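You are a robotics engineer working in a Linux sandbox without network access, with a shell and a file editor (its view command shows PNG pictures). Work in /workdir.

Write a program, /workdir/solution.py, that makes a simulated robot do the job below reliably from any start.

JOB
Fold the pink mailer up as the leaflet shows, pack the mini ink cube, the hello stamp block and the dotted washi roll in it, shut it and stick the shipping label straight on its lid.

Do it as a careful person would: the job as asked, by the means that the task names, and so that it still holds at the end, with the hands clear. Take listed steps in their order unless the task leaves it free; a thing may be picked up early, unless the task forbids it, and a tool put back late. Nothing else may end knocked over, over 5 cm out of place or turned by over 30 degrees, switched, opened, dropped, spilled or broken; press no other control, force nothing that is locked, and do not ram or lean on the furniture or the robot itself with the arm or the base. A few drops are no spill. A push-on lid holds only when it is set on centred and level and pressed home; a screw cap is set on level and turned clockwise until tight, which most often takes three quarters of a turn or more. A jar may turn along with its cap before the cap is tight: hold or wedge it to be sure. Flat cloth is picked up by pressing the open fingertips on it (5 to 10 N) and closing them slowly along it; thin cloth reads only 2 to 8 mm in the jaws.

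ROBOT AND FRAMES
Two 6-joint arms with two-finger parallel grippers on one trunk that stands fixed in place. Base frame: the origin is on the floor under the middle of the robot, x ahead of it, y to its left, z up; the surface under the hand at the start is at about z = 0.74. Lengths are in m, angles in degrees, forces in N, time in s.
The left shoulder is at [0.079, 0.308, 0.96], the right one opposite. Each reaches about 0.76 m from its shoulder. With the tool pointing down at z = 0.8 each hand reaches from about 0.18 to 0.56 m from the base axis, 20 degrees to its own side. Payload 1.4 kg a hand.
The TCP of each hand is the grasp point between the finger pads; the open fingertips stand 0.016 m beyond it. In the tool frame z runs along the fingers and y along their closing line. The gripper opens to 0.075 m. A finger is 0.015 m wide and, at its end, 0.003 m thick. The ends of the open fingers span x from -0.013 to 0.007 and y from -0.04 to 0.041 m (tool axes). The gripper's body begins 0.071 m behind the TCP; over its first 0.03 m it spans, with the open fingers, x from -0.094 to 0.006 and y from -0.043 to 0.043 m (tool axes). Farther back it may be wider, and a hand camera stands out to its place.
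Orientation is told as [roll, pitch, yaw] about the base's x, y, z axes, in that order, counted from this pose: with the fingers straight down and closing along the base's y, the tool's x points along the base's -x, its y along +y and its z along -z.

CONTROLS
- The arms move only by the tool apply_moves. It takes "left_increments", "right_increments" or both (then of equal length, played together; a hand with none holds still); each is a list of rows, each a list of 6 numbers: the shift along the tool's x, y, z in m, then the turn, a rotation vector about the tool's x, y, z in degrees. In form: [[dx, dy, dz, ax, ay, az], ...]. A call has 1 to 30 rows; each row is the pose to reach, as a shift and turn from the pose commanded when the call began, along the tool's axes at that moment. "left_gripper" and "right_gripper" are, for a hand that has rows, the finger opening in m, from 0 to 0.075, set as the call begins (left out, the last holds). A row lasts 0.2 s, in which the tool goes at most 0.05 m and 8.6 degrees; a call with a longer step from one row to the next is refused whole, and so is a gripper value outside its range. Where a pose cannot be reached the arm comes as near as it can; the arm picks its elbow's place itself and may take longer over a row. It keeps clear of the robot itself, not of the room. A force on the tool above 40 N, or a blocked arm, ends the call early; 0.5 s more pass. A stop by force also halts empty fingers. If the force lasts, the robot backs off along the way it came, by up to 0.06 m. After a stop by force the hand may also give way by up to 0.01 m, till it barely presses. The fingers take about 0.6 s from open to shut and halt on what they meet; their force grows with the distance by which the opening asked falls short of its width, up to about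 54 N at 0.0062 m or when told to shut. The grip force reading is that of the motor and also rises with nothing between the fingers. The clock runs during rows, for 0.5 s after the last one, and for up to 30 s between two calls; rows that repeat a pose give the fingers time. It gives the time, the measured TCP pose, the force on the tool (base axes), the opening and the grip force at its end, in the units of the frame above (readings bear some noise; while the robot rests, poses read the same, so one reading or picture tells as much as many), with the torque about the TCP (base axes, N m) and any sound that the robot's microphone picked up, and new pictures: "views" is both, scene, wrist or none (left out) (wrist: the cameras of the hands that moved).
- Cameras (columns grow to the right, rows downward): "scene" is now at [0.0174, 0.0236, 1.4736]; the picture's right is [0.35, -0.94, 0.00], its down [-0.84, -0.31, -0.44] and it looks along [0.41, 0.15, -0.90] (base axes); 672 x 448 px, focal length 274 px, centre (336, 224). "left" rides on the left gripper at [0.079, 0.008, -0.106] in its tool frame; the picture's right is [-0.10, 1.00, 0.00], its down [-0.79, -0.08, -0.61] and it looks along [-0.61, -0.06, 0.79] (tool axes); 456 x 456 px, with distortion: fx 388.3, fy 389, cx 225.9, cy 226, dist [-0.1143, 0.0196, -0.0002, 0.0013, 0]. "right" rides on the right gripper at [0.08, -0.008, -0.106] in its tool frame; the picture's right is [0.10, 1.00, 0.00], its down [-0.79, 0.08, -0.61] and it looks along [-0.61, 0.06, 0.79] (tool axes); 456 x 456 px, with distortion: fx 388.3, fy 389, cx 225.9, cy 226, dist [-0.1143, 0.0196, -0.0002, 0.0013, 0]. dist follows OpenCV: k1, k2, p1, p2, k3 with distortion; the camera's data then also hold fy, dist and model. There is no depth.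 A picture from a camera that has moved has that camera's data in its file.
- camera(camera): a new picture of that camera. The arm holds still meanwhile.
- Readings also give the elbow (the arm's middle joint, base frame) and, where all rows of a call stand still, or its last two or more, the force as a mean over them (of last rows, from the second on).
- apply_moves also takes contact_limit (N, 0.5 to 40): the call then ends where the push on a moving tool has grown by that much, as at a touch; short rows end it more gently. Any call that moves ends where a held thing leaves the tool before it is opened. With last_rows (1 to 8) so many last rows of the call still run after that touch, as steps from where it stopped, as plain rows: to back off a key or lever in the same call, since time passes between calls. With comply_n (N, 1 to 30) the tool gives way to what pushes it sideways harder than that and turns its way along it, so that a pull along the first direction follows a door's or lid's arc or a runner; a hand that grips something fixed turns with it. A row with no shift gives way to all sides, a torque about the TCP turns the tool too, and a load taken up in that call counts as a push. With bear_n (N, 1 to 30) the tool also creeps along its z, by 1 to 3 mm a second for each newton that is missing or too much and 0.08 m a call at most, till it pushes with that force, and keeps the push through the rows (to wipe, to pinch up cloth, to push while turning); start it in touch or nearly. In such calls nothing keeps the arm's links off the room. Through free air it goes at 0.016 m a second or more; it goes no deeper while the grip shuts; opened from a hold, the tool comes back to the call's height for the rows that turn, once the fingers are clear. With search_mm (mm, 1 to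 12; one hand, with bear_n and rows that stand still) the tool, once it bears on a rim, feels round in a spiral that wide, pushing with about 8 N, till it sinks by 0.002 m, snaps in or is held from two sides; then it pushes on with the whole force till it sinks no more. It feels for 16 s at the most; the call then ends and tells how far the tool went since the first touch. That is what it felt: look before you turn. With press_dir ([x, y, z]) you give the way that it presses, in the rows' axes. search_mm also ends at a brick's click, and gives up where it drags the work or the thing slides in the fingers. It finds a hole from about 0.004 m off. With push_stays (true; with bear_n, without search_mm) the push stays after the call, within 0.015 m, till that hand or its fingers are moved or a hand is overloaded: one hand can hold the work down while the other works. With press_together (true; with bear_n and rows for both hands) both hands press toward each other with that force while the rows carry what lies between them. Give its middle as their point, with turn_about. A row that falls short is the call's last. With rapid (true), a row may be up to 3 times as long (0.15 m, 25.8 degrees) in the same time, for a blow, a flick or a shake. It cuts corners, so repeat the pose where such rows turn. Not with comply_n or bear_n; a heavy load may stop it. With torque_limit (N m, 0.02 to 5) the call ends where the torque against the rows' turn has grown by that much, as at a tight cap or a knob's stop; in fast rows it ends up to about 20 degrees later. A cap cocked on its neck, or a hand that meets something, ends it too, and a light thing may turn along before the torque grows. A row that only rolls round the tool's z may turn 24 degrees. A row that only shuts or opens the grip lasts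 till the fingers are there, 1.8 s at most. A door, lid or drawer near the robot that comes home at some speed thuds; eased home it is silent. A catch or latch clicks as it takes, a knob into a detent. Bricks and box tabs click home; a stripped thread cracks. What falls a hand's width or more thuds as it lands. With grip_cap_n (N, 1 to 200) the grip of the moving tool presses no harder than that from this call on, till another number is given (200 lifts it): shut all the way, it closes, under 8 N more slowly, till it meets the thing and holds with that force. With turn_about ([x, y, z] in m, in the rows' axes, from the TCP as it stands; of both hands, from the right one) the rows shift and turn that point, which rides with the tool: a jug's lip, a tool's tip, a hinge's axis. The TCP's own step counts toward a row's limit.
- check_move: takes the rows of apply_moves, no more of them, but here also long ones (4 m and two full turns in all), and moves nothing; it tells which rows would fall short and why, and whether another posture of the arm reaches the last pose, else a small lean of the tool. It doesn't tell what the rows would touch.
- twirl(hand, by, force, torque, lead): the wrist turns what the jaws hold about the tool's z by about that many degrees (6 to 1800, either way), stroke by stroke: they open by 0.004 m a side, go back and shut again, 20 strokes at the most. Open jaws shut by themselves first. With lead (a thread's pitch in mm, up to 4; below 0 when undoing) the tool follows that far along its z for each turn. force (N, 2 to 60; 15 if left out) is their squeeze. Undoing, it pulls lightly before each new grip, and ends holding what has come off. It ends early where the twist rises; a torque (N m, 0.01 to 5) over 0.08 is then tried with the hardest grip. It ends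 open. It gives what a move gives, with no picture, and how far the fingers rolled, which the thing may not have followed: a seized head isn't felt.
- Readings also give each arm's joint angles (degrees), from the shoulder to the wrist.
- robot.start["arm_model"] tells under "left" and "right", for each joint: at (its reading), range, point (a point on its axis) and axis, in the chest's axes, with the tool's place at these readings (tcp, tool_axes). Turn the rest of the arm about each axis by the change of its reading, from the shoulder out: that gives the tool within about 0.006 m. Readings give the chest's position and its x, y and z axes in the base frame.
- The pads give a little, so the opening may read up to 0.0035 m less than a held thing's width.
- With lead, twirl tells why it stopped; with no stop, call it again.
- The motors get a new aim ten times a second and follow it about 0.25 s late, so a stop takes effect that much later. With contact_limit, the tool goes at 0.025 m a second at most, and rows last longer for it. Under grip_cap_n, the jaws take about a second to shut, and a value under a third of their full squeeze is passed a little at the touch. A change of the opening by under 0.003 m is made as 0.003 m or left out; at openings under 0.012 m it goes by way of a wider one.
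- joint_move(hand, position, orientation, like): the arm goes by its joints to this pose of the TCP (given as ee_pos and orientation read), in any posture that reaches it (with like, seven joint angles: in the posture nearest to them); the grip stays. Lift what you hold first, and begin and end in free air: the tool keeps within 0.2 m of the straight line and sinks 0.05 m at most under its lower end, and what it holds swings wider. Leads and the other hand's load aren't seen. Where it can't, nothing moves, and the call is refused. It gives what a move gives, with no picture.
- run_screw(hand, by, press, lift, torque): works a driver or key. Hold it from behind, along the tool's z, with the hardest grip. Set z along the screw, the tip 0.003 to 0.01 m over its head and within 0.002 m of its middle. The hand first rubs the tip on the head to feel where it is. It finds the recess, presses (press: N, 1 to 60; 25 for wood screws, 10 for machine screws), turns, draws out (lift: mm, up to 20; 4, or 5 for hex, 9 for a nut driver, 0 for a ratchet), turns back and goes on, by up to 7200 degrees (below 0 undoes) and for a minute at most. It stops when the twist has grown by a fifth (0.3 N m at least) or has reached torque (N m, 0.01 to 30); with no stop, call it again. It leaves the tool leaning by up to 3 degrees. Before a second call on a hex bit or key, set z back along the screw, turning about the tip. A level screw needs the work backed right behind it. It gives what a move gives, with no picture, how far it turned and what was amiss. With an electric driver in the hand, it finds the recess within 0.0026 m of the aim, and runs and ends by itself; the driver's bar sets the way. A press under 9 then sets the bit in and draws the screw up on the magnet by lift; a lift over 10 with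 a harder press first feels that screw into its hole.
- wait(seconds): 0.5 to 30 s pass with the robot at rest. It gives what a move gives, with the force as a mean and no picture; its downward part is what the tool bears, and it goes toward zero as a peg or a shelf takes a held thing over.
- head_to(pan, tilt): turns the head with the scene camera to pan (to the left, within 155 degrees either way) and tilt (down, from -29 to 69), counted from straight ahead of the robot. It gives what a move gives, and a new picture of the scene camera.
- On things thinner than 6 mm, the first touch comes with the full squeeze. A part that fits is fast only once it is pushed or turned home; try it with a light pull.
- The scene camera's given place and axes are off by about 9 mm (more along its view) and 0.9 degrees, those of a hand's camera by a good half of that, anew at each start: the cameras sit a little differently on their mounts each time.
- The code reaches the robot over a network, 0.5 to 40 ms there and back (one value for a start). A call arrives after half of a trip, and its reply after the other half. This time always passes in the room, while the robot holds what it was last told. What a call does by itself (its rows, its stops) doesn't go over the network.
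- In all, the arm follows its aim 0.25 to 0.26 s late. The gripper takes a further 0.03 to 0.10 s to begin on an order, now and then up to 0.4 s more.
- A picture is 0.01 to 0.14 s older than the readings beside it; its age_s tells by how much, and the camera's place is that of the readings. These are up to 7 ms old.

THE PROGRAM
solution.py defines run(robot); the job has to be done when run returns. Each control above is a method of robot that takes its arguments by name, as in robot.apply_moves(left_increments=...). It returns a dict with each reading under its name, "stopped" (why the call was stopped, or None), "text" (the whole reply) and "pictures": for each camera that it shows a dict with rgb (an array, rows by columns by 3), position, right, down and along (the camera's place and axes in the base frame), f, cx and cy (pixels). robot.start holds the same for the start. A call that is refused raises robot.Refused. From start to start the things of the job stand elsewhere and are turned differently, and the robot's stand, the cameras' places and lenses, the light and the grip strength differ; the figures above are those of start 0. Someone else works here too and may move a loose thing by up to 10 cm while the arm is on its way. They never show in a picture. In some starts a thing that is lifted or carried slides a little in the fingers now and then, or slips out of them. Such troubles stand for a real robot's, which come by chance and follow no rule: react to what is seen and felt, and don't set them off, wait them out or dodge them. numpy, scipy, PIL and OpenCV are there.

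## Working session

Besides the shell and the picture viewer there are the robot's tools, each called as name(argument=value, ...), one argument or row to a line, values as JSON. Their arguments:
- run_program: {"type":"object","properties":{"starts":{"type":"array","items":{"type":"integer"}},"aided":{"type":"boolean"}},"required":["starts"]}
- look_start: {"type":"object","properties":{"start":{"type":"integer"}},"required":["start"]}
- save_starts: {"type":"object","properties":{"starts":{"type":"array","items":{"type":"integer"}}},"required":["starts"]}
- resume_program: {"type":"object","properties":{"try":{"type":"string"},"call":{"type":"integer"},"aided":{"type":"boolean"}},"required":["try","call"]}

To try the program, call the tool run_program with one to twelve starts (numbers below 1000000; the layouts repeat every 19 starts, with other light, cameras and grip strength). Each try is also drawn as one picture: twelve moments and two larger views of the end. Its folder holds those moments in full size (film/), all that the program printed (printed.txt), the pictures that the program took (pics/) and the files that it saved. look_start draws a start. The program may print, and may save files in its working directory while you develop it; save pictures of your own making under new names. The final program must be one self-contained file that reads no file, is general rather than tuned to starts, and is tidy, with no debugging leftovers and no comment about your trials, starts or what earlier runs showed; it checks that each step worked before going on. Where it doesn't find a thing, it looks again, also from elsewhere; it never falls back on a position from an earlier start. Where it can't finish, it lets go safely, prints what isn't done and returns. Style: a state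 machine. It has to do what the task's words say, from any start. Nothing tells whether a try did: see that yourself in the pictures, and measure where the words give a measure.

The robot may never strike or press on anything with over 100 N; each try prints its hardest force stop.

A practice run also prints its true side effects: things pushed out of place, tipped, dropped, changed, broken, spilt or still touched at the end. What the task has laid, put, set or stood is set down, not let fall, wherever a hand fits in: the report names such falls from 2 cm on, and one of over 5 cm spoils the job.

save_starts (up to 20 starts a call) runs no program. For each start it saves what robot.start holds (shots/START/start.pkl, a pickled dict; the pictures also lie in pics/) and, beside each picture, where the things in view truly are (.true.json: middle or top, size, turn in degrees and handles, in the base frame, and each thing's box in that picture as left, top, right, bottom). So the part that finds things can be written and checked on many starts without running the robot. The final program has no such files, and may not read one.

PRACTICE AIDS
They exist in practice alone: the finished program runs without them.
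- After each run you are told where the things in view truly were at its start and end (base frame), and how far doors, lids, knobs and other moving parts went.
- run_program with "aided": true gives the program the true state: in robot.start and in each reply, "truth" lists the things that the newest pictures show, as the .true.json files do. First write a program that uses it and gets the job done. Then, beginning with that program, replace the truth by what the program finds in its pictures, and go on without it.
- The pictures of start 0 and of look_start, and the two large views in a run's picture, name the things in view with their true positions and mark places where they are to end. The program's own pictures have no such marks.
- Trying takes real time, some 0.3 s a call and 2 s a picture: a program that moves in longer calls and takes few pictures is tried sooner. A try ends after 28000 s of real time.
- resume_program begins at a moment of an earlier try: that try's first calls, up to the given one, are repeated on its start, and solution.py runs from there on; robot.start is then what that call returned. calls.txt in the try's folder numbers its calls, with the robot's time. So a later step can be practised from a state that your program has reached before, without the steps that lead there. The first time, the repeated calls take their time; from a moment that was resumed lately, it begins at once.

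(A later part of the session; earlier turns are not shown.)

```bash
cd /workdir && cat src/50_motion.py src/55_hand.py
```

```text
# ---------------------------------------------------------------------------------------------
# Moving the arms

JOINT_DRAG = vec(0.28, 0.68, 0.54, 0.36, 0.48, 0.38)  # degrees by which friction holds a joint back
JOINT_GIVE = np.degrees(1 / vec(80, 80, 80, 10, 10, 10))  # degrees per N m
ROW_TIME = 0.2


def in_steps(paths, shift, twist):
    """Splits the legs of equally long paths alike, so that no step is longer than given."""
    steps = {hand: [] for hand in paths}
    for leg in range(len(next(iter(paths.values()))) - 1):
        spans = np.array([apart(poses[leg], poses[leg + 1]) for poses in paths.values()])
        count = max(1, int(np.ceil((spans / (shift, twist)).max() - 0.05)))
        for hand, poses in paths.items():
            steps[hand] += [blend(poses[leg], poses[leg + 1], (k + 1) / count) for k in range(count)]
    return steps


def shortfall(reply):
    for length, angle in re.findall(r"short by ([\d.]+) m and ([\d.]+) degrees", reply["text"]):
        if float(length) > 0.008 or float(angle) > 6:
            return "out of reach"
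    return None


class Arm:
    """What one arm has been told."""

    def __init__(self, hand, reply):
        self.hand = hand
        self.goal = read_joints(reply, hand)
        self.command = read_pose(reply, hand)
        self.heading = np.zeros(6)
        self.trim = np.zeros(6)
        self.push = np.zeros(3)
        self.in_step = False

    def levers(self):
        chain = Chain(self.hand, self.goal)
        return chain.levers(chain.pose[:3, 3]) / 1000

    def give(self):
        """How far the joints are told to go beyond the goal for the sake of the push."""
        return self.levers() @ self.push * (JOINT_GIVE + JOINT_FLEX)


class Body:
    """Moves the fingertips along true paths, allowing for the arms' errors, friction and give."""

    def __init__(self, robot, tracker):
        self.robot, self.tracker, self.reply = robot, tracker, robot.start
        self.arms = {hand: Arm(hand, self.reply) for hand in HANDS}
        self.clicked = False

    # -- readings

    def note(self, reply):
        self.reply = reply
        self.clicked |= "click" in str(reply.get("heard"))

    def chain(self, hand, q):
        return true_chain(hand, q, self.tracker.errors(hand), self.arms[hand].heading[0])

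    def torques(self, hand):
        arm = self.arms[hand]
        return (arm.goal + arm.give() - read_joints(self.reply, hand)) / JOINT_GIVE

    def force(self, hand):
        """What the fingertips exert, told from how far the soft joints are held back."""
        levers = self.arms[hand].levers()
        return np.linalg.solve(levers.T * JOINT_GIVE @ levers, levers.T * JOINT_GIVE @ self.torques(hand))

    def joints(self, hand):
        return read_joints(self.reply, hand) - JOINT_FLEX * self.torques(hand)

    def pose(self, hand):
        """Where the hand is."""
        return self.chain(hand, self.joints(hand)).pose

    def goal(self, hand):
        """Where the hand was last sent."""
        return true_chain(hand, self.arms[hand].goal, self.tracker.errors(hand)).pose

    def gap(self, hand):
        return 1000 * self.reply[hand + "_finger_gap"]

    def view(self, name):
        picture = self.robot.camera(camera=name)["pictures"][name]
        view = View(name, picture, {hand: self.joints(hand) for hand in HANDS},
                    {hand: self.arms[hand].heading[0] for hand in HANDS}, {hand: self.gap(hand) for hand in HANDS})
        self.tracker.aim(view)
        return view

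    def joints_for(self, hand, pose):
        """The joint readings at which the hand truly has a pose, and their room to the limits."""
        asked, errors = pose, self.tracker.errors(hand)
        for _ in range(3):
            q, room = solve_arm(hand, asked)
            asked = Chain(hand, q).pose @ inverse(true_chain(hand, q, errors).pose) @ pose
        return solve_arm(hand, asked)

    # -- commands

    def command_for(self, hand, q, push):
        """The pose to ask for, so that the joints come to q and the fingertips exert push."""
        arm = self.arms[hand]
        heading = np.clip(arm.heading + (q - arm.goal) / 0.06, -1, 1)
        arm.trim *= (1 - np.abs(heading - arm.heading) / 2) * np.exp(-np.abs(q - arm.goal) / 3)
        arm.goal, arm.heading, arm.push = q, heading, push
        lead = JOINT_DRAG * heading + arm.trim + arm.give()
        lead[0] += JOINT_PLAY[0] * heading[0]
        return Chain(hand, q + lead).pose

    def send(self, commands, grips=None, **options):
        """Plays lists of commanded poses, one a row. Card that slides in the fingers only interrupts them."""
        to_tcp = frame(-TIP_BEYOND_TCP * EZ)
        slips = 0
        while len(next(iter(commands.values()))):
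            commands = in_steps({hand: [self.arms[hand].command] + poses for hand, poses in commands.items()}, 46, 8)
            arguments = dict(options)
            for hand, poses in commands.items():
                back = inverse(self.arms[hand].command @ to_tcp)
                steps = [back @ pose @ to_tcp for pose in poses[:30]]
                arguments[hand + "_increments"] = [[*(step[:3, 3] / 1000).tolist(), *rotvec_of(step[:3, :3]).tolist()]
                                                   for step in steps]
                if hand in (grips or {}):
                    arguments[hand + "_gripper"] = float(np.clip(grips[hand], 0, OPEN)) / 1000
            try:
                self.note(self.robot.apply_moves(**arguments))
                problem = self.reply["stopped"] or shortfall(self.reply)
            except self.robot.Refused as refusal:
                problem = str(refusal)
            if problem and "left the tool" in problem and slips < 6:
                slips += 1
                done = int(re.search(r"row (\d+)", problem + " row 1").group(1)) - 1
                for hand, arm in self.arms.items():
                    commands.setdefault(hand, [arm.command] * len(poses))
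                    arm.command = read_pose(self.reply, hand)
            elif problem:
                for hand in HANDS if self.reply["stopped"] else commands:
                    self.arms[hand] = Arm(hand, self.reply)
                raise Trouble(f"a move was cut short ({problem})")
            else:
                done = 30
                for hand, poses in commands.items():
                    self.arms[hand].command = poses[:30][-1]
            commands = {hand: poses[done:] for hand, poses in commands.items()}

    def play(self, joint_paths, pushes=None, grips=None, **options):
        """Plays joint paths together; a hand's push changes evenly to its new value."""
        count = max(len(path) for path in joint_paths.values())
        commands = {}
        for hand, path in joint_paths.items():
            path = list(path) + [path[-1]] * (count - len(path))
            push = np.asarray((pushes or {}).get(hand, np.zeros(3)), float)
            if push.ndim == 1:
                old = self.arms[hand].push
                push = [old + (push - old) * min(1.0, (k + 1) / min(count, 2)) for k in range(count)]
            commands[hand] = [self.command_for(hand, q, push[min(k, len(push) - 1)]) for k, q in enumerate(path)]
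        self.send(commands, grips, **options)

    def follow(self, paths, speed=60.0, pushes=None, grips=None, **options):
        """Leads the hands straight through their lists of poses, in step with each other."""
        legs = max(len(path) for path in paths.values())
        stops = {hand: [self.goal(hand)] + list(path) + [path[-1]] * (legs - len(path)) for hand, path in paths.items()}
        joint_paths = {hand: [] for hand in paths}
        for hand, poses in in_steps(stops, speed * ROW_TIME, min(6.0, speed / 8)).items():
            for pose in poses:
                q, room = self.joints_for(hand, pose)
                if room < 1:
                    raise Trouble(f"the {hand} hand cannot reach {pose[:3, 3].round()}")
                joint_paths[hand].append(q)
        self.play(joint_paths, pushes, grips, **options)

    def move(self, hand, *poses, speed=60.0, push=(0, 0, 0), gap=None, **options):
        self.follow({hand: poses}, speed, {hand: push}, None if gap is None else {hand: gap}, **options)

    def grip(self, hand, gap, **options):
        """Sets the fingers' opening and waits for them."""
        self.send({hand: [self.arms[hand].command] * 2}, {hand: gap}, **options)

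    def settle(self, *hands, within=0.7, tries=3):
        """Trims the command until the free hands are where they were sent."""
        for _ in range(tries):
            astray = [hand for hand in hands if apart(self.pose(hand), self.goal(hand))[0] > within]
            for hand in astray:
                arm = self.arms[hand]
                miss = arm.goal - read_joints(self.reply, hand)
                miss[0] += JOINT_PLAY[0] * arm.heading[0]
                turned_back = (miss * arm.heading < 0) & (np.abs(miss) > 0.08)
                arm.trim = np.where(turned_back, 0, arm.trim + miss)
                arm.heading = np.where(turned_back, np.sign(miss), arm.heading)
            if astray:
                self.play({hand: [self.arms[hand].goal] for hand in astray})

    def get_in_step(self, hand):
        """Makes the commanded pose known again by naming it outright. Needs free air."""
        pose = read_pose(self.reply, hand)
        position = (place(pose, -TIP_BEYOND_TCP * EZ) + MAT_HEIGHT * EZ) / 1000
        try:
            self.note(self.robot.joint_move(hand=hand, position=position.tolist(), like=self.reply[hand + "_joint angles"],
                                            orientation=list(self.reply[hand + "_orientation"])))
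        except self.robot.Refused:
            return
        self.arms[hand] = Arm(hand, self.reply)
        self.arms[hand].command, self.arms[hand].in_step = pose, True

    def swing(self, targets, grips=None, speed=130.0):
        """Takes free hands to poses by turning their joints evenly."""
        ends, count = {}, 1
        for hand, pose in targets.items():
            if not self.arms[hand].in_step:
                self.get_in_step(hand)
            ends[hand], room = self.joints_for(hand, pose)
            if room < 1:
                raise Trouble(f"the {hand} hand cannot reach {pose[:3, 3].round()}")
            poses = [Chain(hand, q).pose for q in np.linspace(self.arms[hand].goal, ends[hand], 9)]
            spans = np.array([apart(a, b) for a, b in zip(poses, poses[1:])])
            count = max(count, int(np.ceil(8 * (spans / (speed * ROW_TIME, 6.5)).max())))
        shares = np.r_[np.arange(1, count), count - 0.4, count - 0.1, count] / count
        self.play({hand: self.arms[hand].goal + np.outer(shares, q - self.arms[hand].goal) for hand, q in ends.items()},
                  grips=grips)


# ---------------------------------------------------------------------------------------------
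# Keeping clear of the room

FEEDER = ((-16, 106), (-60, 60), (0, 74))  # in the label's frame
LEAFLET_FOOT, LEAFLET_SLOPE = 235.0, 0.535  # it leans back behind the mat
PARKED = {hand: stance((270, 450 * SIDE[hand], 200), 180) for hand in HANDS}


class Room:
    """Where things are, and whether an arm can go among them."""

    def __init__(self, body):
        self.body, self.tracker = body, body.tracker
        self.mat = None
        self.load = None  # the hand that holds an item, and the item
        self.label = Thing("shipping label", "white", (75, 50, 75), 180)
        self.items = [Item("washi roll", "purple", (41, 41, 17), 15, (25, 6), 45),
                      Item("ink cube", "teal", (42, 42, 18), 90, (-20, 28), 26),
                      Item("stamp block", "tan", (52, 34, 19), 180, (-15, -33), 28)]
        self.fixed = skin([lattice(*BASE_PLATE)], 20)

    def furnish(self):
        """Takes note of the leaflet and whatever else stands behind the mat, and of the label's feeder."""
        lumps = [lattice(*BASE_PLATE), place(self.mat, lattice((280, 282), (-520, 520), (0, 110))),
                 place(self.mat, [(LEAFLET_FOOT + LEAFLET_SLOPE * (z + 9) + x, y, z)
                                  for x, y, z in lattice((0, 2), (-215, 215), (0, 258))])]
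        if self.label.pose is not None:
            lumps.append(place(self.label.pose, lattice(*FEEDER)))
        self.fixed = skin(lumps, 16)

    def obstacles(self, hand, but=None):
        """Points on everything except one thing and the hand's own arm."""
        other = OTHER[hand]
        arm = arm_lumps(other, self.body.chain(other, self.body.joints(other)), self.body.gap(other))
        things = [thing.points() for thing in (*self.items, self.label) if thing.pose is not None and thing is not but]
        return np.vstack([self.fixed, card_points(self.tracker.panels()), skin(arm[:-3], 20), *things])

    def room_at(self, hand, joints, gap, points, enough=-np.inf):
        """The least clearance over a list of joint angles; the search ends once it is not enough."""
        least = np.inf
        for q in joints:
            least = min(least, clearance(hand, self.body.chain(hand, q), gap, points))
            if least < enough:
                break
        return least

    def allows(self, hand, poses, gap, points, margin=5.0):
        """Whether the hand reaches the poses and keeps a margin from the points there."""
        if min(solve_arm(hand, pose)[1] for pose in poses) < 0:
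            return False
        joints, spare = zip(*(self.body.joints_for(hand, pose) for pose in poses))
        return min(spare) > 4 and self.room_at(hand, joints, gap, points, margin) >= margin

    def travel(self, hand, pose, gap):
        """Takes a free hand to a pose by the first of several ways that keeps clear of everything."""
        start, points = self.body.goal(hand), self.obstacles(hand)
        ways = [[start, pose]]
        for rise, aside in ((20, 0), (60, 0), (20, 60), (60, 60), (110, 0), (110, 70), (40, 140), (110, 140), (180, 70)):
            shifts = [vec(0, aside * SIDE[hand], max(start[2, 3], pose[2, 3]) + rise - end[2, 3]) for end in (start, pose)]
            first, last = shifted(start, shifts[0]), shifted(pose, shifts[1])
            ways += [[start, last, pose], [start, first, pose], [start, first, last, pose]]
        ways += [[start, shifted(start, 50 * EZ), PARKED[hand], shifted(pose, vec(0, aside * SIDE[hand], 70)), pose]
                 for aside in (0, 70)]
        ends = [self.body.joints_for(hand, end)[0] for end in (start, pose)]
        wanted, best, chosen = min(14.0, self.room_at(hand, ends, gap, points)) - 2, -np.inf, None
        for way in ways:
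            joints, spare = zip(*(self.body.joints_for(hand, stop) for stop in way))
            if min(spare[1:]) >= 1 and best < wanted:
                path = np.vstack([np.linspace(a, b, int(np.abs((a - b) * (2, 2, 2, 1, 1, 0.7)).max() / 4) + 3)[1:]
                                  for a, b in zip(joints, joints[1:])])
                room = self.room_at(hand, path, gap, points, best)
                if room > best:
                    best, chosen = room, way
        require(best > min(wanted, 4) - 3, f"the {hand} hand finds no free way")
        for stop in chosen[1:]:
            self.body.swing({hand: stop}, {hand: gap})

    def vantage(self, hand, target, camera_side, lean, towards, distance):
        """Brings a hand's camera to look at a point, if there is room for that. Returns the picture or None."""
        rotation = stance(target, SIDE[hand] * camera_side, (lean, SIDE[hand] * towards))
        pose = rotation @ frame(-place(CAMERA_MOUNT[hand], distance * EZ))
        if not self.allows(hand, [pose], OPEN, self.obstacles(hand), 24):
            return None
        self.travel(hand, pose, OPEN)
        return self.body.view(hand)

    def sees(self, thing, view):
        if view is None or not thing.find(view, self.tracker.robot_mask(view), self.mat):
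            return False
        if PANELS["floor"].covers(place(inverse(self.tracker.box), [thing.pose[:3, 3]]))[0]:
            thing.find(view, self.tracker.robot_mask(view), self.mat, CARD)
        return True

    def search(self, thing):
        """Finds a thing with the scene camera, or else by looking over the mat with the hands' cameras."""
        view = self.body.view("scene")
        if self.sees(thing, view):
            return
        for hand in HANDS:
            self.travel(hand, PARKED[hand], OPEN)
        view = self.body.view("scene")
        if self.sees(thing, view):
            return
        spots = place(self.mat, lattice((-130, 10, 150), (-320, -160, 0, 160, 320), [thing.height]))
        hidden = view.read(cv2.blur(1 - view.tinted("green") - view.tinted("pink"), (45, 45)), spots)
        for spot in spots[np.argsort(-hidden)]:
            hand = "left" if spot[1] > 0 else "right"
            home = SIDE[hand] * atan2(*(SHOULDER[hand] - spot)[1::-1])
            views = (self.vantage(hand, spot, home + side, -18, home + side, 270) for side in (0, -90, 60))
            if self.sees(thing, next((view for view in views if view), None)):
                return
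        raise Trouble(f"the {thing.name} is nowhere to be seen")

    def look(self, hands=HANDS, bent=None):
        """Fits the mailer to new pictures. bent gives the likely angles of the creases that were just worked."""
        tracker = self.tracker
        views = [self.body.view(name) for name in (*hands, "scene")]
        tracker.loosen(4, 2.5)
        for crease, angle in (bent or {}).items():
            tracker.expect(crease, angle, 6)
        state, cover = tracker.state, tracker.cover
        for lost in (False, True):
            tracker.state, tracker.cover = state.copy(), cover.copy()
            if lost:
                tracker.aim(views[-1])
                tracker.find_box(views[-1], plan_of(tracker.box), 130, 180 if tracker.angles["back"] < 45 else 60)
            for crease in bent or {}:
                tracker.find_angle(views, crease)
            if lost or tracker.misfit(views[-1]) < 0.08:
                tracker.update(views)
                if tracker.agreement() > 0.6:
                    return views
        tracker.state, tracker.cover = state, cover
        raise Trouble("the mailer does not look as expected")


class Hand:
    """A hand at work on the mailer. Poses and pushes are told in the mailer's frame as for the left hand;
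    the right hand mirrors them."""

    def __init__(self, name, room):
        self.name, self.room, self.body, self.tracker = name, room, room.body, room.tracker
        self.mirror = np.diag([1.0, SIDE[name], 1.0, 1.0])
        self.holds = None

    def axes(self):
        return (self.tracker.box @ self.mirror)[:3, :3]

    def world(self, pose):
        return self.tracker.box @ self.mirror @ pose @ self.mirror

    def local(self, pose):
        return self.mirror @ inverse(self.tracker.box) @ pose @ self.mirror

    def here(self):
        return self.local(self.body.goal(self.name))

    def astray(self):
        """How far the fingertips are from where they were sent."""
        return apart(self.body.pose(self.name), self.body.goal(self.name))[0]

    def gap(self):
        return self.body.gap(self.name)

    def angle(self, crease):
        return self.tracker.angles[f"{self.name} {crease}"]

    def travel(self, pose, gap=0):
        self.let_go()
        self.room.travel(self.name, self.world(pose), gap)

    def approach(self, pose, gap=0):
        """Goes to a pose near the mailer and looks from there; follows if the mailer has been moved."""
        for _ in range(3):
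            self.travel(pose, gap)
            self.room.look([self.name])
            if apart(self.here(), pose)[0] < 8:
                return
        raise Trouble("the mailer does not stay in its place")

    def go(self, *poses, push=(0, 0, 0), **options):
        self.body.move(self.name, *map(self.world, poses), push=np.array(push, float) @ self.axes().T, **options)

    def by(self, *shift, **options):
        self.go(shifted(self.here(), vec(*shift)), **options)

    def stroke(self, poses, pushes, speed=60.0, **options):
        """Goes through poses, each with its own push."""
        last, was = self.here(), self.body.arms[self.name].push @ self.axes()
        rows, forces = [], []
        for pose, push in zip(poses, np.array(pushes, float)):
            steps = in_steps({self.name: [last, pose]}, speed * ROW_TIME, 6)[self.name]
            rows += steps
            forces += list(np.linspace(was, push, len(steps) + 1)[1:])
            last, was = pose, push
        self.go(*rows, push=forces, speed=1.5 * speed, **options)

    def settle(self):
        self.body.settle(self.name)

    def pinch(self, force):
        self.body.grip(self.name, 0, grip_cap_n=force)

    def dwell(self, seconds):
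        self.body.note(self.body.robot.wait(seconds=seconds))

    def let_go(self):
        """Ends a hold and lifts the hand off."""
        if self.holds:
            pinching, self.holds = self.holds == "pinch", None
            self.go(self.here())
            if pinching:
                self.go(self.here(), gap=30, grip_cap_n=200)
            self.by(0, 0, 45 if pinching else 20)
            self.body.arms[self.name].in_step = False

    def stand_by(self):
        """Waits beside the mailer, with the camera on it."""
        self.travel(stance((0, 225, 125), 90, (20, 90)), OPEN)
```

```bash
cd /workdir && cat src/10_geometry.py src/20_mailer.py
```

```text
"""Folds a card mailer, packs three things in it, shuts it and labels it."""
import functools
import itertools
import re

import cv2
import numpy as np
from scipy.ndimage import map_coordinates
from scipy.spatial import ConvexHull
from scipy.spatial.transform import Rotation

# Lengths are in mm and angles in degrees. The world frame is the base frame with z = 0 on the mat.
MAT_HEIGHT = 749.0
HANDS = ("left", "right")
SIDE = {"left": 1, "right": -1}
OTHER = {"left": "right", "right": "left"}
EX, EY, EZ = np.eye(3)
DOWN = np.diag([-1.0, 1.0, -1.0])
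TIP_BEYOND_TCP = 16.0
OPEN = 75.0


class Trouble(Exception):
    """A step did not work."""


def require(condition, complaint):
    if not condition:
        raise Trouble(complaint)


def vec(*values):
    return np.array(values, float)


def norm(v):
    return np.linalg.norm(v, axis=-1)


def unit(v):
    v = np.asarray(v, float)
    return v / np.maximum(norm(v), 1e-9)[..., None]


def cross(a, b):
    return vec(a[1] * b[2] - a[2] * b[1], a[2] * b[0] - a[0] * b[2], a[0] * b[1] - a[1] * b[0])


def sin(angle):
    return np.sin(np.radians(angle))


def cos(angle):
    return np.cos(np.radians(angle))


def atan2(y, x):
    return np.degrees(np.arctan2(y, x))


def wrap(angle, period=360.0):
    return (angle + period / 2) % period - period / 2


def turn(rotvec):
    """Rotation matrix of a rotation vector."""
    return cv2.Rodrigues(np.radians(np.asarray(rotvec, float)))[0]


def rotvec_of(rotation):
    return Rotation.from_matrix(rotation).as_rotvec(degrees=True)


def frame(origin=(0, 0, 0), rotation=np.eye(3)):
    pose = np.eye(4)
    pose[:3, :3], pose[:3, 3] = rotation, origin
    return pose


def inverse(pose):
    return frame(-pose[:3, :3].T @ pose[:3, 3], pose[:3, :3].T)


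def about(point, rotvec):
    """The motion that turns about an axis through a point."""
    rotation = turn(rotvec)
    return frame(point - rotation @ point, rotation)


def place(pose, points):
    return np.asarray(points, float) @ pose[:3, :3].T + pose[:3, 3]


def shifted(pose, shift):
    return frame(shift) @ pose


def blend(a, b, share):
    rotation = a[:3, :3] @ turn(share * rotvec_of(a[:3, :3].T @ b[:3, :3]))
    return frame(a[:3, 3] + share * (b[:3, 3] - a[:3, 3]), rotation)


def apart(a, b):
    """Distance and angle between two poses."""
    cosine = (np.sum(a[:3, :3] * b[:3, :3]) - 1) / 2
    return norm(a[:3, 3] - b[:3, 3]), np.degrees(np.arccos(np.clip(cosine, -1, 1)))


def lying(x, y, yaw, z=0.0):
    return frame((x, y, z), turn(yaw * EZ))


def plan_of(pose):
    """x, y and yaw of a level pose."""
    return vec(pose[0, 3], pose[1, 3], atan2(pose[1, 0], pose[0, 0]))


def lattice(*axes):
    return np.stack(np.meshgrid(*axes, indexing="ij"), axis=-1).reshape(-1, len(axes)).astype(float)


def between(value, *rows):
    """Interpolates in a table whose first column is the argument."""
    table = np.array(rows, float)
    return [np.interp(value, table[:, 0], column) for column in table.T[1:]]


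def stance(point, camera_side, *leans, at=(0, 0, 0)):
    """A hand pose with the tool's point `at` on a point: fingers down and camera to a compass side,
    then the wrist leant by each (angle, compass side) in turn."""
    rotation = turn((camera_side + 180) * EZ) @ DOWN
    for lean, towards in leans:
        rotation = turn(lean * vec(-sin(towards), cos(towards), 0)) @ rotation
    return frame(point, rotation) @ frame(-vec(*at))


def to_world(position):
    return 1000 * np.asarray(position, float) - MAT_HEIGHT * EZ


# ---------------------------------------------------------------------------------------------
# Kinematics. A hand's pose has the tool's axes and its origin midway between the fingers' ends.

SHOULDER = {hand: vec(60, 300 * SIDE[hand], 960 - MAT_HEIGHT) for hand in HANDS}
JOINT_RANGE = np.array([[-148, 173], [-88, 118], [2, 175], [-88, 88], [2, 178], [-118, 118]], float)
LINKS = vec(20, 264, np.hypot(245, 60), 74, 0)
FOREARM_BEND = atan2(60, 245)
WRIST_TO_TIP = vec(44, 0, 166.3 + TIP_BEYOND_TCP)
LINK_MASS = (1.47, 0.98, 0.47, 0.4, 0.8)
JOINT_FLEX = vec(0.04, 0.04, 0.05, 0.4, 0.4, 0.4)  # degrees per N m
JOINT_PLAY = vec(0.16, 0, 0, 0.08, 0.09, 0)


class Chain:
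    """An arm at given joint angles: the joints' points and axes and the hand's pose."""

    def __init__(self, hand, q, links=LINKS, mount=np.eye(4)):
        sense = -SIDE[hand]
        out = vec(cos(q[0]), sense * sin(q[0]), 0)
        across = vec(-out[1], out[0], 0)
        pitch = q[1] + q[2] + q[3]
        slopes = vec(90, q[1], q[1] + q[2] - FOREARM_BEND, pitch, pitch + 90)
        ways = np.outer(sin(slopes), out) + np.outer(cos(slopes), EZ)
        steps = ways[:4] * links[:4, None]
        steps[0] += links[4] * across
        points = SHOULDER[hand] + np.cumsum([np.zeros(3), *steps, np.zeros(3)], axis=0)
        z = ways[3] * sin(q[4]) + sense * across * cos(q[4])
        x = ways[4] * cos(q[5]) + sense * cross(z, ways[4]) * sin(q[5])
        rotation = np.array([x, cross(z, x), z]).T
        self.points = place(mount, points)
        self.axes = np.array([sense * EZ, across, across, across, sense * ways[4], sense * z]) @ mount[:3, :3].T
        self.ways = np.array([*ways[:4], across]) @ mount[:3, :3].T
        self.pose = mount @ frame(points[5] + rotation @ WRIST_TO_TIP, rotation)

    def levers(self, point):
        """Motion of a point of the hand in mm per radian of each joint."""
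        return np.cross(self.axes, point - self.points)

    def gravity(self):
        """Torque of the arm's weight on each joint in N m."""
        p, z = self.points, self.pose[:3, 2]
        centres = np.array([(p[1] + p[2]) / 2, (p[2] + p[3]) / 2, 0.2 * p[3] + 0.8 * p[4], p[4] + 5 * z, p[4] + 80 * z])
        torque = np.zeros(6)
        for joint in range(1, 6):
            moment = np.dot(LINK_MASS[joint - 1:], centres[joint - 1:] - p[joint])
            torque[joint] = cross(moment, -0.00981 * EZ) @ self.axes[joint]
        return torque


def solve_arm(hand, pose):
    """Joint angles of the nominal arm for a pose, and how far they stay inside its limits."""
    sense = -SIDE[hand]
    x, z = pose[:3, 0], pose[:3, 2]
    wrist = pose[:3, 3] - pose[:3, :3] @ WRIST_TO_TIP - SHOULDER[hand]
    swing = atan2(wrist[1], wrist[0])
    out = vec(cos(swing), sin(swing), 0)
    sideways = np.degrees(np.arcsin(np.clip(z[1] * out[0] - z[0] * out[1], -1, 1)))
    pitch = atan2(z @ out, z[2]) % 360
    reach, rise = wrist @ out - LINKS[0] - LINKS[3] * sin(pitch), wrist[2] - LINKS[3] * cos(pitch)
    upper, fore, span = LINKS[1], LINKS[2], np.hypot(reach, rise)
    bend = np.degrees(np.arccos(np.clip((span ** 2 - upper ** 2 - fore ** 2) / (2 * upper * fore), -1, 1)))
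    lift = atan2(reach, rise) - atan2(fore * sin(bend), upper + fore * cos(bend))
    unrolled = out * cos(pitch) - EZ * sin(pitch)
    roll = atan2(cross(unrolled, x) @ z, unrolled @ x)
    elbow = bend + FOREARM_BEND
    q = vec(sense * swing, lift, elbow, pitch - lift - elbow, 90 - sense * sideways, sense * roll)
    return q, min((q - JOINT_RANGE[:, 0]).min(), (JOINT_RANGE[:, 1] - q).min(), upper + fore - span)


def read_pose(reply, hand):
    rotation = Rotation.from_euler("xyz", reply[hand + "_orientation"], degrees=True).as_matrix() @ DOWN
    return frame(to_world(reply[hand + "_ee_pos"]) + TIP_BEYOND_TCP * rotation[:, 2], rotation)


def read_joints(reply, hand):
    """Joint angles, refined by the position reading, which has finer steps than they have."""
    q = (np.delete(reply[hand + "_joint angles"], 2) * 3 + solve_arm(hand, read_pose(reply, hand))[0]) / 4
    chain = Chain(hand, q)
    tcp = place(chain.pose, -TIP_BEYOND_TCP * EZ)
    levers = np.radians(chain.levers(tcp))
    miss = to_world(reply[hand + "_ee_pos"]) - tcp
    return q + levers @ np.linalg.solve(levers.T @ levers + np.eye(3), miss)


def true_chain(hand, q, errors, swing=0.0):
    """The real arm at read joint angles; swing is the way (-1 to 1) the first joint last went."""
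    load = Chain(hand, q).gravity()
    play = np.tanh(20 * load)
    play[0] = -swing
    mount = frame(errors[0:3]) @ about(SHOULDER[hand], errors[3:6])
    return Chain(hand, q + errors[6:12] + JOINT_FLEX * load + JOINT_PLAY * play, LINKS + errors[12:17], mount)


# ---------------------------------------------------------------------------------------------
# The mailer. Its frame lies on the mat under the middle of its floor, x towards the lid, y left.

CARD = 2.7
HALF_DEPTH, HALF_WIDTH, WALL = 51.5, 83.2, 53.1
EAR_HINGE, TOP_HINGE, INNER_HINGE, INNER_END = 80.0, 136.3, 143.2, 194.1
LID_HINGE, FLAP_HINGE, FLAP_END, WING_HINGE = 104.6, 204.2, 251.0, 71.9
LOCKED_SIDE = {"outer": 90, "top": 81, "inner": 98, "front ear": 89.5, "back ear": 89.5}
SPRUNG_SIDE = {**LOCKED_SIDE, "outer": 50, "top": 51, "inner": 62}


class Panel:
    """A stiff part of the blank: its outline as it lies flat and the crease that it hangs on."""

    def __init__(self, parent, pivot, axis, outline, holes=()):
        self.parent = parent
        self.pivot, self.axis = vec(*pivot, CARD / 2), vec(*axis, 0)
        self.outline = np.array(outline, float)
        self.holes = [np.array(hole, float) for hole in holes]

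    def covers(self, points):
        a, b = self.outline, np.roll(self.outline, -1, axis=0)
        x, y = points[:, :1], points[:, 1:2]
        meets = a[:, 0] + (y - a[:, 1]) * (b[:, 0] - a[:, 0]) / (b[:, 1] - a[:, 1] + 1e-12)
        return (((a[:, 1] > y) != (b[:, 1] > y)) & (x < meets)).sum(axis=1) % 2 == 1

    def rim(self, step=3.0):
        """Points along the panel's edges, each with the edge's outward normal."""
        rows = []
        for index, loop in enumerate([self.outline] + self.holes):
            outward = np.sign(cv2.contourArea(loop.astype(np.float32), oriented=True)) * (-1 if index else 1)
            for a, b in zip(loop, np.roll(loop, -1, axis=0)):
                length, way = norm(b - a), unit(b - a)
                count = int((length - 2) / step)
                for k in range(count):
                    point = a + way * (1.5 + (k + 0.5) / count * (length - 3))
                    rows.append([*point, outward * way[1], -outward * way[0]])
        return np.array(rows)

    def face(self, step=9.0):
        """Points spread over the panel."""
        low, high = self.outline.min(axis=0), self.outline.max(axis=0)
        points = lattice(*(np.linspace(a + 1, b - 1, int((b - a) / step) + 2) for a, b in zip(low, high)))
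        points = points[self.covers(points)]
        return np.c_[points, np.full(len(points), CARD / 2)]


def make_panels():
    def both_halves(half):
        return half + [(x, -y) for x, y in half[::-1] if y]

    d, w = HALF_DEPTH, HALF_WIDTH
    slot = np.array([(-10.5, 75.4), (10.5, 75.4), (10.5, 79.8), (-10.5, 79.8)])
    ear = np.array([(54.6, 80), (54.5, 122.5), (58.5, 127.1), (86.5, 127.1), (101, 102), (102.3, 80)])
    wing = np.array([(107.3, 71.9), (108.9, 80.1), (113.7, 89.2), (123.2, 99), (135.1, 107.6), (149.3, 115.8),
                     (182.4, 115.8), (197.7, 71.9)])
    outer = np.array([(-52.6, w), (-53, TOP_HINGE), (53, TOP_HINGE), (52.6, w)])
    top = np.array([(-48.7, TOP_HINGE), (-48.7, INNER_HINGE), (48.7, INNER_HINGE), (48.7, TOP_HINGE)])
    inner = np.array([(-48.7, INNER_HINGE), (-45.8, INNER_END), (-9.5, INNER_END), (-8, 197.3), (8, 197.3),
                      (9.5, INNER_END), (45.8, INNER_END), (48.7, INNER_HINGE)])
    front = [(-93.3, 0), (-94.5, 5.2), (-98.8, 9.5), (-104.3, 10.8), (-104.3, 80), (-d, 80)]
    flap = [(FLAP_HINGE, 67.4), (229.6, 67.5), (237.6, 65.6), (244.7, 60.8), (249.2, 53.9), (FLAP_END, 45.8)]
    panels = {
        "floor": Panel(None, (0, 0), (0, 0), both_halves([(-d, w), (d, w)]), [slot, slot * (1, -1)]),
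        "front": Panel("floor", (-d, 0), (0, 1), both_halves(front)),
        "back": Panel("floor", (d, 0), (0, -1), both_halves([(d, 80), (LID_HINGE, 80)])),
        "lid": Panel("back", (LID_HINGE, 0), (0, -1), both_halves([(LID_HINGE, 71.9), (FLAP_HINGE, 71.9)])),
        "flap": Panel("lid", (FLAP_HINGE, 0), (0, -1), both_halves(flap)),
    }
    for side, s in SIDE.items():
        panels[side + " outer"] = Panel("floor", (0, s * w), (s, 0), outer * (1, s))
        panels[side + " top"] = Panel(side + " outer", (0, s * TOP_HINGE), (s, 0), top * (1, s))
        panels[side + " inner"] = Panel(side + " top", (0, s * INNER_HINGE), (s, 0), inner * (1, s))
        panels[side + " front ear"] = Panel("front", (0, s * EAR_HINGE), (s, 0), ear * (-1, s))
        panels[side + " back ear"] = Panel("back", (0, s * EAR_HINGE), (s, 0), ear * (1, s))
        panels[side + " wing"] = Panel("lid", (0, s * WING_HINGE), (s, 0), wing * (1, s))
    return panels


PANELS = make_panels()
CREASES = list(PANELS)[1:]
RIMS = {name: panel.rim() for name, panel in PANELS.items()}
FACES = {name: panel.face() for name, panel in PANELS.items()}


def lineage(name):
    """The creases between the floor and a panel."""
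    return [] if name == "floor" else lineage(PANELS[name].parent) + [name]


def folded(base, angles):
    """For each panel, the motion from the flat blank's frame to where the panel is."""
    poses = {"floor": base}
    for name in CREASES:
        panel = PANELS[name]
        poses[name] = poses[panel.parent] @ about(panel.pivot, panel.axis * angles.get(name, 0.0))
    return poses


def card_points(poses, names=PANELS):
    return np.vstack([place(poses[name], FACES[name]) for name in names])


def on(panel, point, **angles):
    """Where a point of the flat blank is in the mailer's frame when creases are bent as named."""
    return place(folded(np.eye(4), {name.replace("_", " "): angle for name, angle in angles.items()})[panel], point)


def first_hit(poses, eye, points, skip=None):
    """Where the sight lines to the points first meet card, as a share of their length."""
    nearest = np.full(len(points), np.inf)
    for name, pose in poses.items():
        if name != skip:
            back = inverse(pose)
            start, ends = place(back, eye), place(back, points)
            share = (CARD / 2 - start[2]) / (ends[:, 2] - start[2] + 1e-9)
            hit = (share > 0) & PANELS[name].covers(start[:2] + share[:, None] * (ends - start)[:, :2])
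            nearest[hit] = np.minimum(nearest[hit], share[hit])
    return nearest
```

```bash
cd /workdir && cat src/35_things.py && sed -n 1,120p src/30_vision.py && cat dev/build.py
```

```text
# ---------------------------------------------------------------------------------------------
# The other things, and finding them

MAT = vec(210, 400)  # half its depth and width


def spread_out(points, plans):
    """The points of a thing for each (x, y, yaw) of it."""
    flat = np.outer(np.exp(1j * np.radians(plans[:, 2])), points[:, 0] + 1j * points[:, 1])
    heights = np.broadcast_to(points[:, 2], flat.shape)
    return np.stack([flat.real + plans[:, :1], flat.imag + plans[:, 1:2], heights], axis=-1)


def best_plan(score, guess, reach, shift, twist, angle):
    """The best (x, y, yaw) within reach and twist of a guess, in steps of shift and angle."""
    shifts = np.arange(-np.ceil(reach / shift), np.ceil(reach / shift) + 1) * shift
    plans = guess + lattice(shifts, shifts, np.arange(-np.ceil(twist / angle), np.ceil(twist / angle) + 1) * angle)
    return plans[np.concatenate([score(part) for part in np.array_split(plans, len(plans) // 1000 + 1)]).argmax()]


def border(half, grow, height, count=12):
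    """Points round a rectangle, each moved outward by grow."""
    run = np.linspace(-0.85, 0.85, count)
    return np.vstack([lattice(run * half[0], vec(1, -1) * (half[1] + grow), [height]),
                      lattice(vec(1, -1) * (half[0] + grow), run * half[1], [height])])


def find_mat(view, image):
    """The mat's pose, x away from the robot, from the evidence of green in a picture; or None."""
    ground = lattice(range(0, 800, 10), range(-700, 700, 10), [0])
    green = ground[view.read(image, ground) > 0.5]
    if len(green) < 500:
        return None
    guess, reach, twist = vec(*np.median(green, axis=0)), 200, 80
    for shift, angle in ((25, 5), (6, 1), (1.5, 0.3)):
        inner, outer = (np.vstack([border(MAT, sign * k * shift, 0, 20) for k in (1, 2)]) for sign in (-1, 1))
        guess = best_plan(lambda plans: np.minimum(view.read(image, spread_out(inner, plans)),
                                                   -view.read(image, spread_out(outer, plans))).sum(axis=1),
                          guess, reach, shift, twist, angle)
        reach, twist = shift, angle
    return lying(*guess)


class Thing:
    """A thing with a flat top of one colour. Its pose lies under its middle, x along its length."""

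    def __init__(self, name, tint, size, symmetry):
        self.name, self.tint, self.symmetry = name, tint, symmetry
        self.half, self.height = vec(*size[:2]) / 2, size[2]
        self.radius = self.half[0] if symmetry < 90 else norm(self.half)
        self.pose = None

    def outline(self, grow, height):
        if self.symmetry >= 90:
            return border(self.half, grow, height)
        angles = np.arange(0, 360, 7.5)
        return np.c_[(self.radius + grow) * cos(angles), (self.radius + grow) * sin(angles), np.full(48, height)]

    def points(self):
        return place(self.pose, np.vstack([self.outline(grow, self.height - drop)[::2]
                                           for grow, drop in ((1, 0), (1, 10), (-10, 0))]))

    def spot(self, view, hidden, mat, level):
        """Roughly where on the mat the picture shows a patch of the thing's colour, or None."""
        xs, ys = (np.arange(-half - 10, half + 10, 2.0) for half in MAT)
        points = place(mat, lattice(xs, ys, [level + self.height])).reshape(len(xs), len(ys), 3)
        share = cv2.GaussianBlur(view.read(view.tinted(self.tint) * (1 - hidden), points), (0, 0), self.half[1] / 3,
                                 borderType=cv2.BORDER_CONSTANT)
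        around = cv2.blur(view.read(view.tinted("black") if self.tint == "white" else
                                    view.tinted("green") + view.tinted("pink"), points), (60, 60))
        share *= np.clip(around / 0.4, 0, 1) ** 2
        return points.reshape(-1, 3)[share.argmax()] if share.max() > (0.45 if self.tint == "white" else 0.12) else None

    def find(self, view, hidden, mat, level=0.0):
        """Fits the outline of the thing's top to a picture. Tells whether it is there."""
        spot = self.spot(view, hidden, mat, level)
        if spot is None:
            return False
        red, green, _ = cv2.split(np.sqrt(view.colours(0.8)))
        pixel, shown = norm(spot - view.pose[:3, 3]) / view.focal[0], 1.0 - hidden

        def contrast(plans, width):
            inner, outer = (spread_out(self.outline(sign * width, spot[2]), plans) for sign in (-1, 1))
            steps = [view.read(image, inner) - view.read(image, outer) for image in (red, green)]
            return np.tanh(np.hypot(*steps) / 5) * view.read(shown, inner) * view.read(shown, outer)

        plan, reach, twist = vec(*spot[:2], plan_of(mat)[2]), self.radius * 0.6, self.symmetry / 2
        for shift, angle in ((2.0, 5.0), (0.6, 1.5), (0.2, 0.4)):
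            plan = best_plan(lambda plans: contrast(plans, max(shift, pixel)).sum(axis=1), plan, reach, shift, twist, angle)
            reach, twist = shift, angle
        found = (contrast(plan[None], 1.5 * max(1.0, pixel)) > 0.2).mean() > 0.6
        if found:
            self.pose = lying(*plan, level)
        return found


class Item(Thing):
    """A thing to pack, with its place in the mailer and the hand's lean that gets it there past the lid."""

    def __init__(self, name, tint, size, symmetry, berth, lean):
        super().__init__(name, tint, size, symmetry)
        self.berth, self.lean = frame((*berth, CARD)), lean

    def grasp(self, side, lean):
        """The hand's pose in the item's frame, across its width."""
        return lying(0, 0, side) @ stance((3, 0, 3 + 6 * abs(sin(lean))), 180, (lean, 180))


# ---------------------------------------------------------------------------------------------
# The robot's own shape, as convex lumps

CAMERA_MOUNT = {
    "left": frame((78.92, 7.38, -121.79), turn((-28.412, -31.349, 91.751))),
    "right": frame((80.97, -7.25, -122.88), turn((-30.532, -27.698, 81.105))),
}
FINGER_LUMPS = (  # x, z and thickness
    ((6, 0, 1.8), (-6, 0, 1.8), (7, -25, 6), (-30, -25, 7)),
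    ((7, -25, 6), (-30, -25, 7), (8, -62, 21), (-55, -50, 18), (8, -80, 21), (-55, -80, 24)),
    ((-55, -50, 18), (-55, -80, 24), (-92, -66, 29), (-92, -80, 29)),
)
BASE_PLATE = ((-75, 152), (-425, 425), (85, 146))


def drum(a, b, radius):
    u = unit(cross(b - a, vec(0.37, 0.59, 0.71)))
    angles = np.arange(0, 360, 36)
    ring = radius * (np.outer(cos(angles), u) + np.outer(sin(angles), cross(unit(b - a), u)))
    return np.vstack([a + ring, b + ring])


def hand_lumps(hand, pose, gap):
    eye = CAMERA_MOUNT[hand][:3, 3] + (2, 0, -8)
    lumps = [[(x, s * (gap / 2 + y), z) for x, z, thick in lump for y in (0, thick)]
             for lump in FINGER_LUMPS for s in (1, -1)]
    lumps += [lattice((-94, 8), (-gap / 2 - 29, gap / 2 + 29), (-74, -88)), lattice((-94, 8), (-44, 44), (-76, -102)),
              drum(vec(-44, 0, -100), vec(-44, 0, -215), 31), lattice((-92, -70), (-16, 16), (-100, -122)),
              eye + lattice((-15, 15), (-12, 12), (-15, 15)), drum(eye, vec(-20, 0, -130), 5)]
    return [place(pose, lump) for lump in lumps]


def arm_drums(hand, chain):
    """Ends and radius of the arm's motors and tubes."""
    p, across = chain.points, chain.axes[2]
    outward = SIDE[hand] * chain.axes[4]
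    knuckle = p[2] + 60 * turn(-(90 - FOREARM_BEND) * across) @ chain.ways[2]
    return [(p[4] + 30 * outward, p[4] + 102 * outward, 33), (p[3] + 10 * outward, p[4] + 10 * outward, 42),
            (p[3] - 45 * across, p[3] + 45 * across, 36), (knuckle, p[3], 40),
            (knuckle - 52 * across, knuckle + 52 * across, 42), (p[2] - 52 * across, p[2] + 52 * across, 42),
            (p[1], p[2], 48)]


def arm_lumps(hand, chain, gap):
    return hand_lumps(hand, chain.pose, gap) + [drum(*part) for part in arm_drums(hand, chain)]


def skin(lumps, step):
    """Points spread over the faces of convex lumps."""
    clouds = []
    for lump in lumps:
        count = int(norm(np.ptp(lump, axis=0)) / step) + 1
        shares = lattice(range(count + 1), range(count + 1)) / count
        shares = np.c_[shares, 1 - shares.sum(axis=1)]
        clouds.append((shares[shares[:, 2] > -1e-9] @ lump[ConvexHull(lump).simplices]).reshape(-1, 3))
    points = np.vstack(clouds)
    return points[np.unique((points / (0.7 * step)).round(), axis=0, return_index=True)[1]]


@functools.cache
def hand_shape(hand, gap):
    """The planes that bound the hand's lumps, where each lump's planes begin, and the lumps' corners."""
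    lumps = hand_lumps(hand, np.eye(4), gap)
    planes = [np.unique(ConvexHull(lump).equations.round(5), axis=0) for lump in lumps]
    return np.vstack(planes), np.cumsum([0] + [len(part) for part in planes[:-1]]), np.vstack(lumps)


def clearance(hand, chain, gap, points):
    """About how far the hand and the forearm are from the nearest of the points and from the mat."""
    planes, firsts, corners = hand_shape(hand, round(gap))
    points = points[norm(points - chain.points[4]) < 260]
    local = place(inverse(chain.pose), points)
    local = local[(np.abs(local - (0, 0, -105)) < (130, 100, 140)).all(axis=1)]
    gaps = np.maximum.reduceat(local @ planes[:, :3].T + planes[:, 3], firsts, axis=1)
    least = min(gaps.min(initial=30), place(chain.pose, corners)[:, 2].min() + 3)
    for a, b, radius in arm_drums(hand, chain)[:4]:
        along = (points - a) @ unit(b - a)
        beside = norm(points - a - np.outer(along, unit(b - a))) - radius
        least = np.maximum(np.maximum(-along, along - norm(b - a)), beside).min(initial=least)
    return least


# ---------------------------------------------------------------------------------------------
# Pictures

TINTS = {  # hue, how far it may be off, least saturation
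    "green": (146, 26, 0.18), "pink": (352, 20, 0.12), "teal": (179, 13, 0.42), "tan": (42, 17, 0.16),
    "purple": (274, 26, 0.18),
}


class View:
    """One picture, its lens, and the robot's state when it was taken."""

    def __init__(self, name, picture, joints, swings, gaps):
        self.name, self.rgb = name, np.asarray(picture["rgb"])
        self.joints, self.swings, self.gaps = joints, swings, gaps
        self.focal = vec(picture["f"], picture.get("fy", picture["f"]))
        self.centre = vec(picture["cx"], picture["cy"])
        self.dist = np.asarray(picture.get("dist", np.zeros(5)), float)
        self.given = frame(to_world(picture["position"]), np.array([picture[k] for k in ("right", "down", "along")]).T)
        self.pose = self.given

    def project(self, points):
        """Pixels of world points; those behind or far beside the camera land well outside the picture."""
        local = (np.asarray(points, float) - self.pose[:3, 3]) @ self.pose[:3, :3]
        flat = local[..., :2] / np.maximum(local[..., 2:], 1.0)
        k1, k2, p1, p2, _ = self.dist
        r2 = np.minimum((flat ** 2).sum(axis=-1, keepdims=True), 2.0)
        skew = 2 * np.clip(flat @ vec(p2, p1), -0.01, 0.01)[..., None]
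        return self.centre + self.focal * (flat * (1 + k1 * r2 + k2 * r2 ** 2 + skew) + r2 * vec(p2, p1))

    def rays(self, pixels):
        flat = ((np.asarray(pixels, float) - self.centre) / self.focal).reshape(-1, 1, 2)
        flat = cv2.undistortPoints(flat, np.eye(3), self.dist)[:, 0]
        return np.c_[flat, np.ones(len(flat))] @ self.pose[:3, :3].T

    def on_level(self, pixels, height):
        rays, eye = self.rays(pixels), self.pose[:3, 3]
        return eye + rays * ((height - eye[2]) / np.minimum(rays[:, 2:], -1e-3))
#!/usr/bin/env python3
"""build.py final | lib | dev [until=a,b] [fail=N] [from=RUN:CALL] [exp=FILE]"""
import sys,glob,base64,zlib
src=''.join(open(f).read() for f in sorted(glob.glob('/workdir/src/*.py'))); o=dict(a.split('=') for a in sys.argv[2:])
if sys.argv[1]!='final':
    src+=open('/workdir/dev/harness.py').read()
    open('/workdir/dev/lib.py','w').write(src)
    if sys.argv[1]=='lib': sys.exit()
    ck=None
    if 'from' in o:
        r,c=o['from'].split(':'); ck=base64.b85encode(zlib.compress(open(glob.glob(f'/workdir/runs/{int(r):03d}_*/c{int(c):04d}.pkl')[0],'rb').read()))
    src+='\nRESUME=%r\nUNTIL=%r\nMAXFAIL=%s\n'%(ck,o.get('until','').split(','),o.get('fail',99))+(open(o['exp']).read() if 'exp' in o else '')
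compile(src,'solution.py','exec'); open('/workdir/solution.py','w').write(src.rstrip()+'\n')
```

```bash
cd /workdir && ls dev runs | head -150 | tr '\n' ' '; grep -n "label" dev/e7.py dev/e6.py dev/strokes.py | head -60
```

```text
dev: build.py cam0.py dry.py e1.py e2.py e3.py e3_full.py e4.py e5.py e6.py e7.py e_back.py e_ear.py e_front.py ed.py fa.py geo.py harness.py kin.py last lay.py lg lib.py lib0.py mont.py mv.py opt.py opt2.py plan.py py strokes.py tab.py top.py  runs: 002_start1 003_start0 004_start0 005_start0 006_start1 006_start2 006_start9 007_start1 008_start1 009_start1 010_start1 011_start1 012_start1 013_start1 014_start1 015_start1 016_start1 017_start1 018_start1 019_start1 020_start1 021_start1 022_start1 023_start1 024_start1 025_start1 026_start1 027_start1 028_start1 029_start1 030_start1 031_start1 032_start1 033_start1 034_start1 035_start1 036_start1 037_start1 038_start1 039_start1 040_start1 041_start1 042_start1 043_start1 044_start1 045_start1 046_start1 047_start1 048_start1 049_start1 050_start1 051_start1 052_start1 053_start1 054_start1 055_start1 056_start1 057_start1 058_start1 059_start1 060_start1 061_start1 062_start1 063_start1 064_start1 065_start1 066_start1 067_start1 068_start1 069_start1 070_start1 071_start1 072_start1 073_start1 074_start1 dev/e7.py:5:    j.body.view('right'); t=truth_now()[0].get('shipping label'); st(j,tag,['right']); log('   ',t and (place(inverse(j.tracker.box),to_world(t['centre'])),t['yaw']+90,t['tilt'],t['foot_top_z']))
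dev/e6.py:5:    j.body.view('right'); t=truth_now()[0].get('shipping label'); st(j,tag,['right']); log('   ',t and (to_world(t['centre']),t['size'],t['yaw']+90,t['tilt'],t['foot_top_z']))
dev/e6.py:8:    t=truth_now()[0]['shipping label']; C=frame(to_world(t['centre']),turn((t['yaw']+90)*EZ))
dev/e6.py:16:    checkpoint(j,'label')
```

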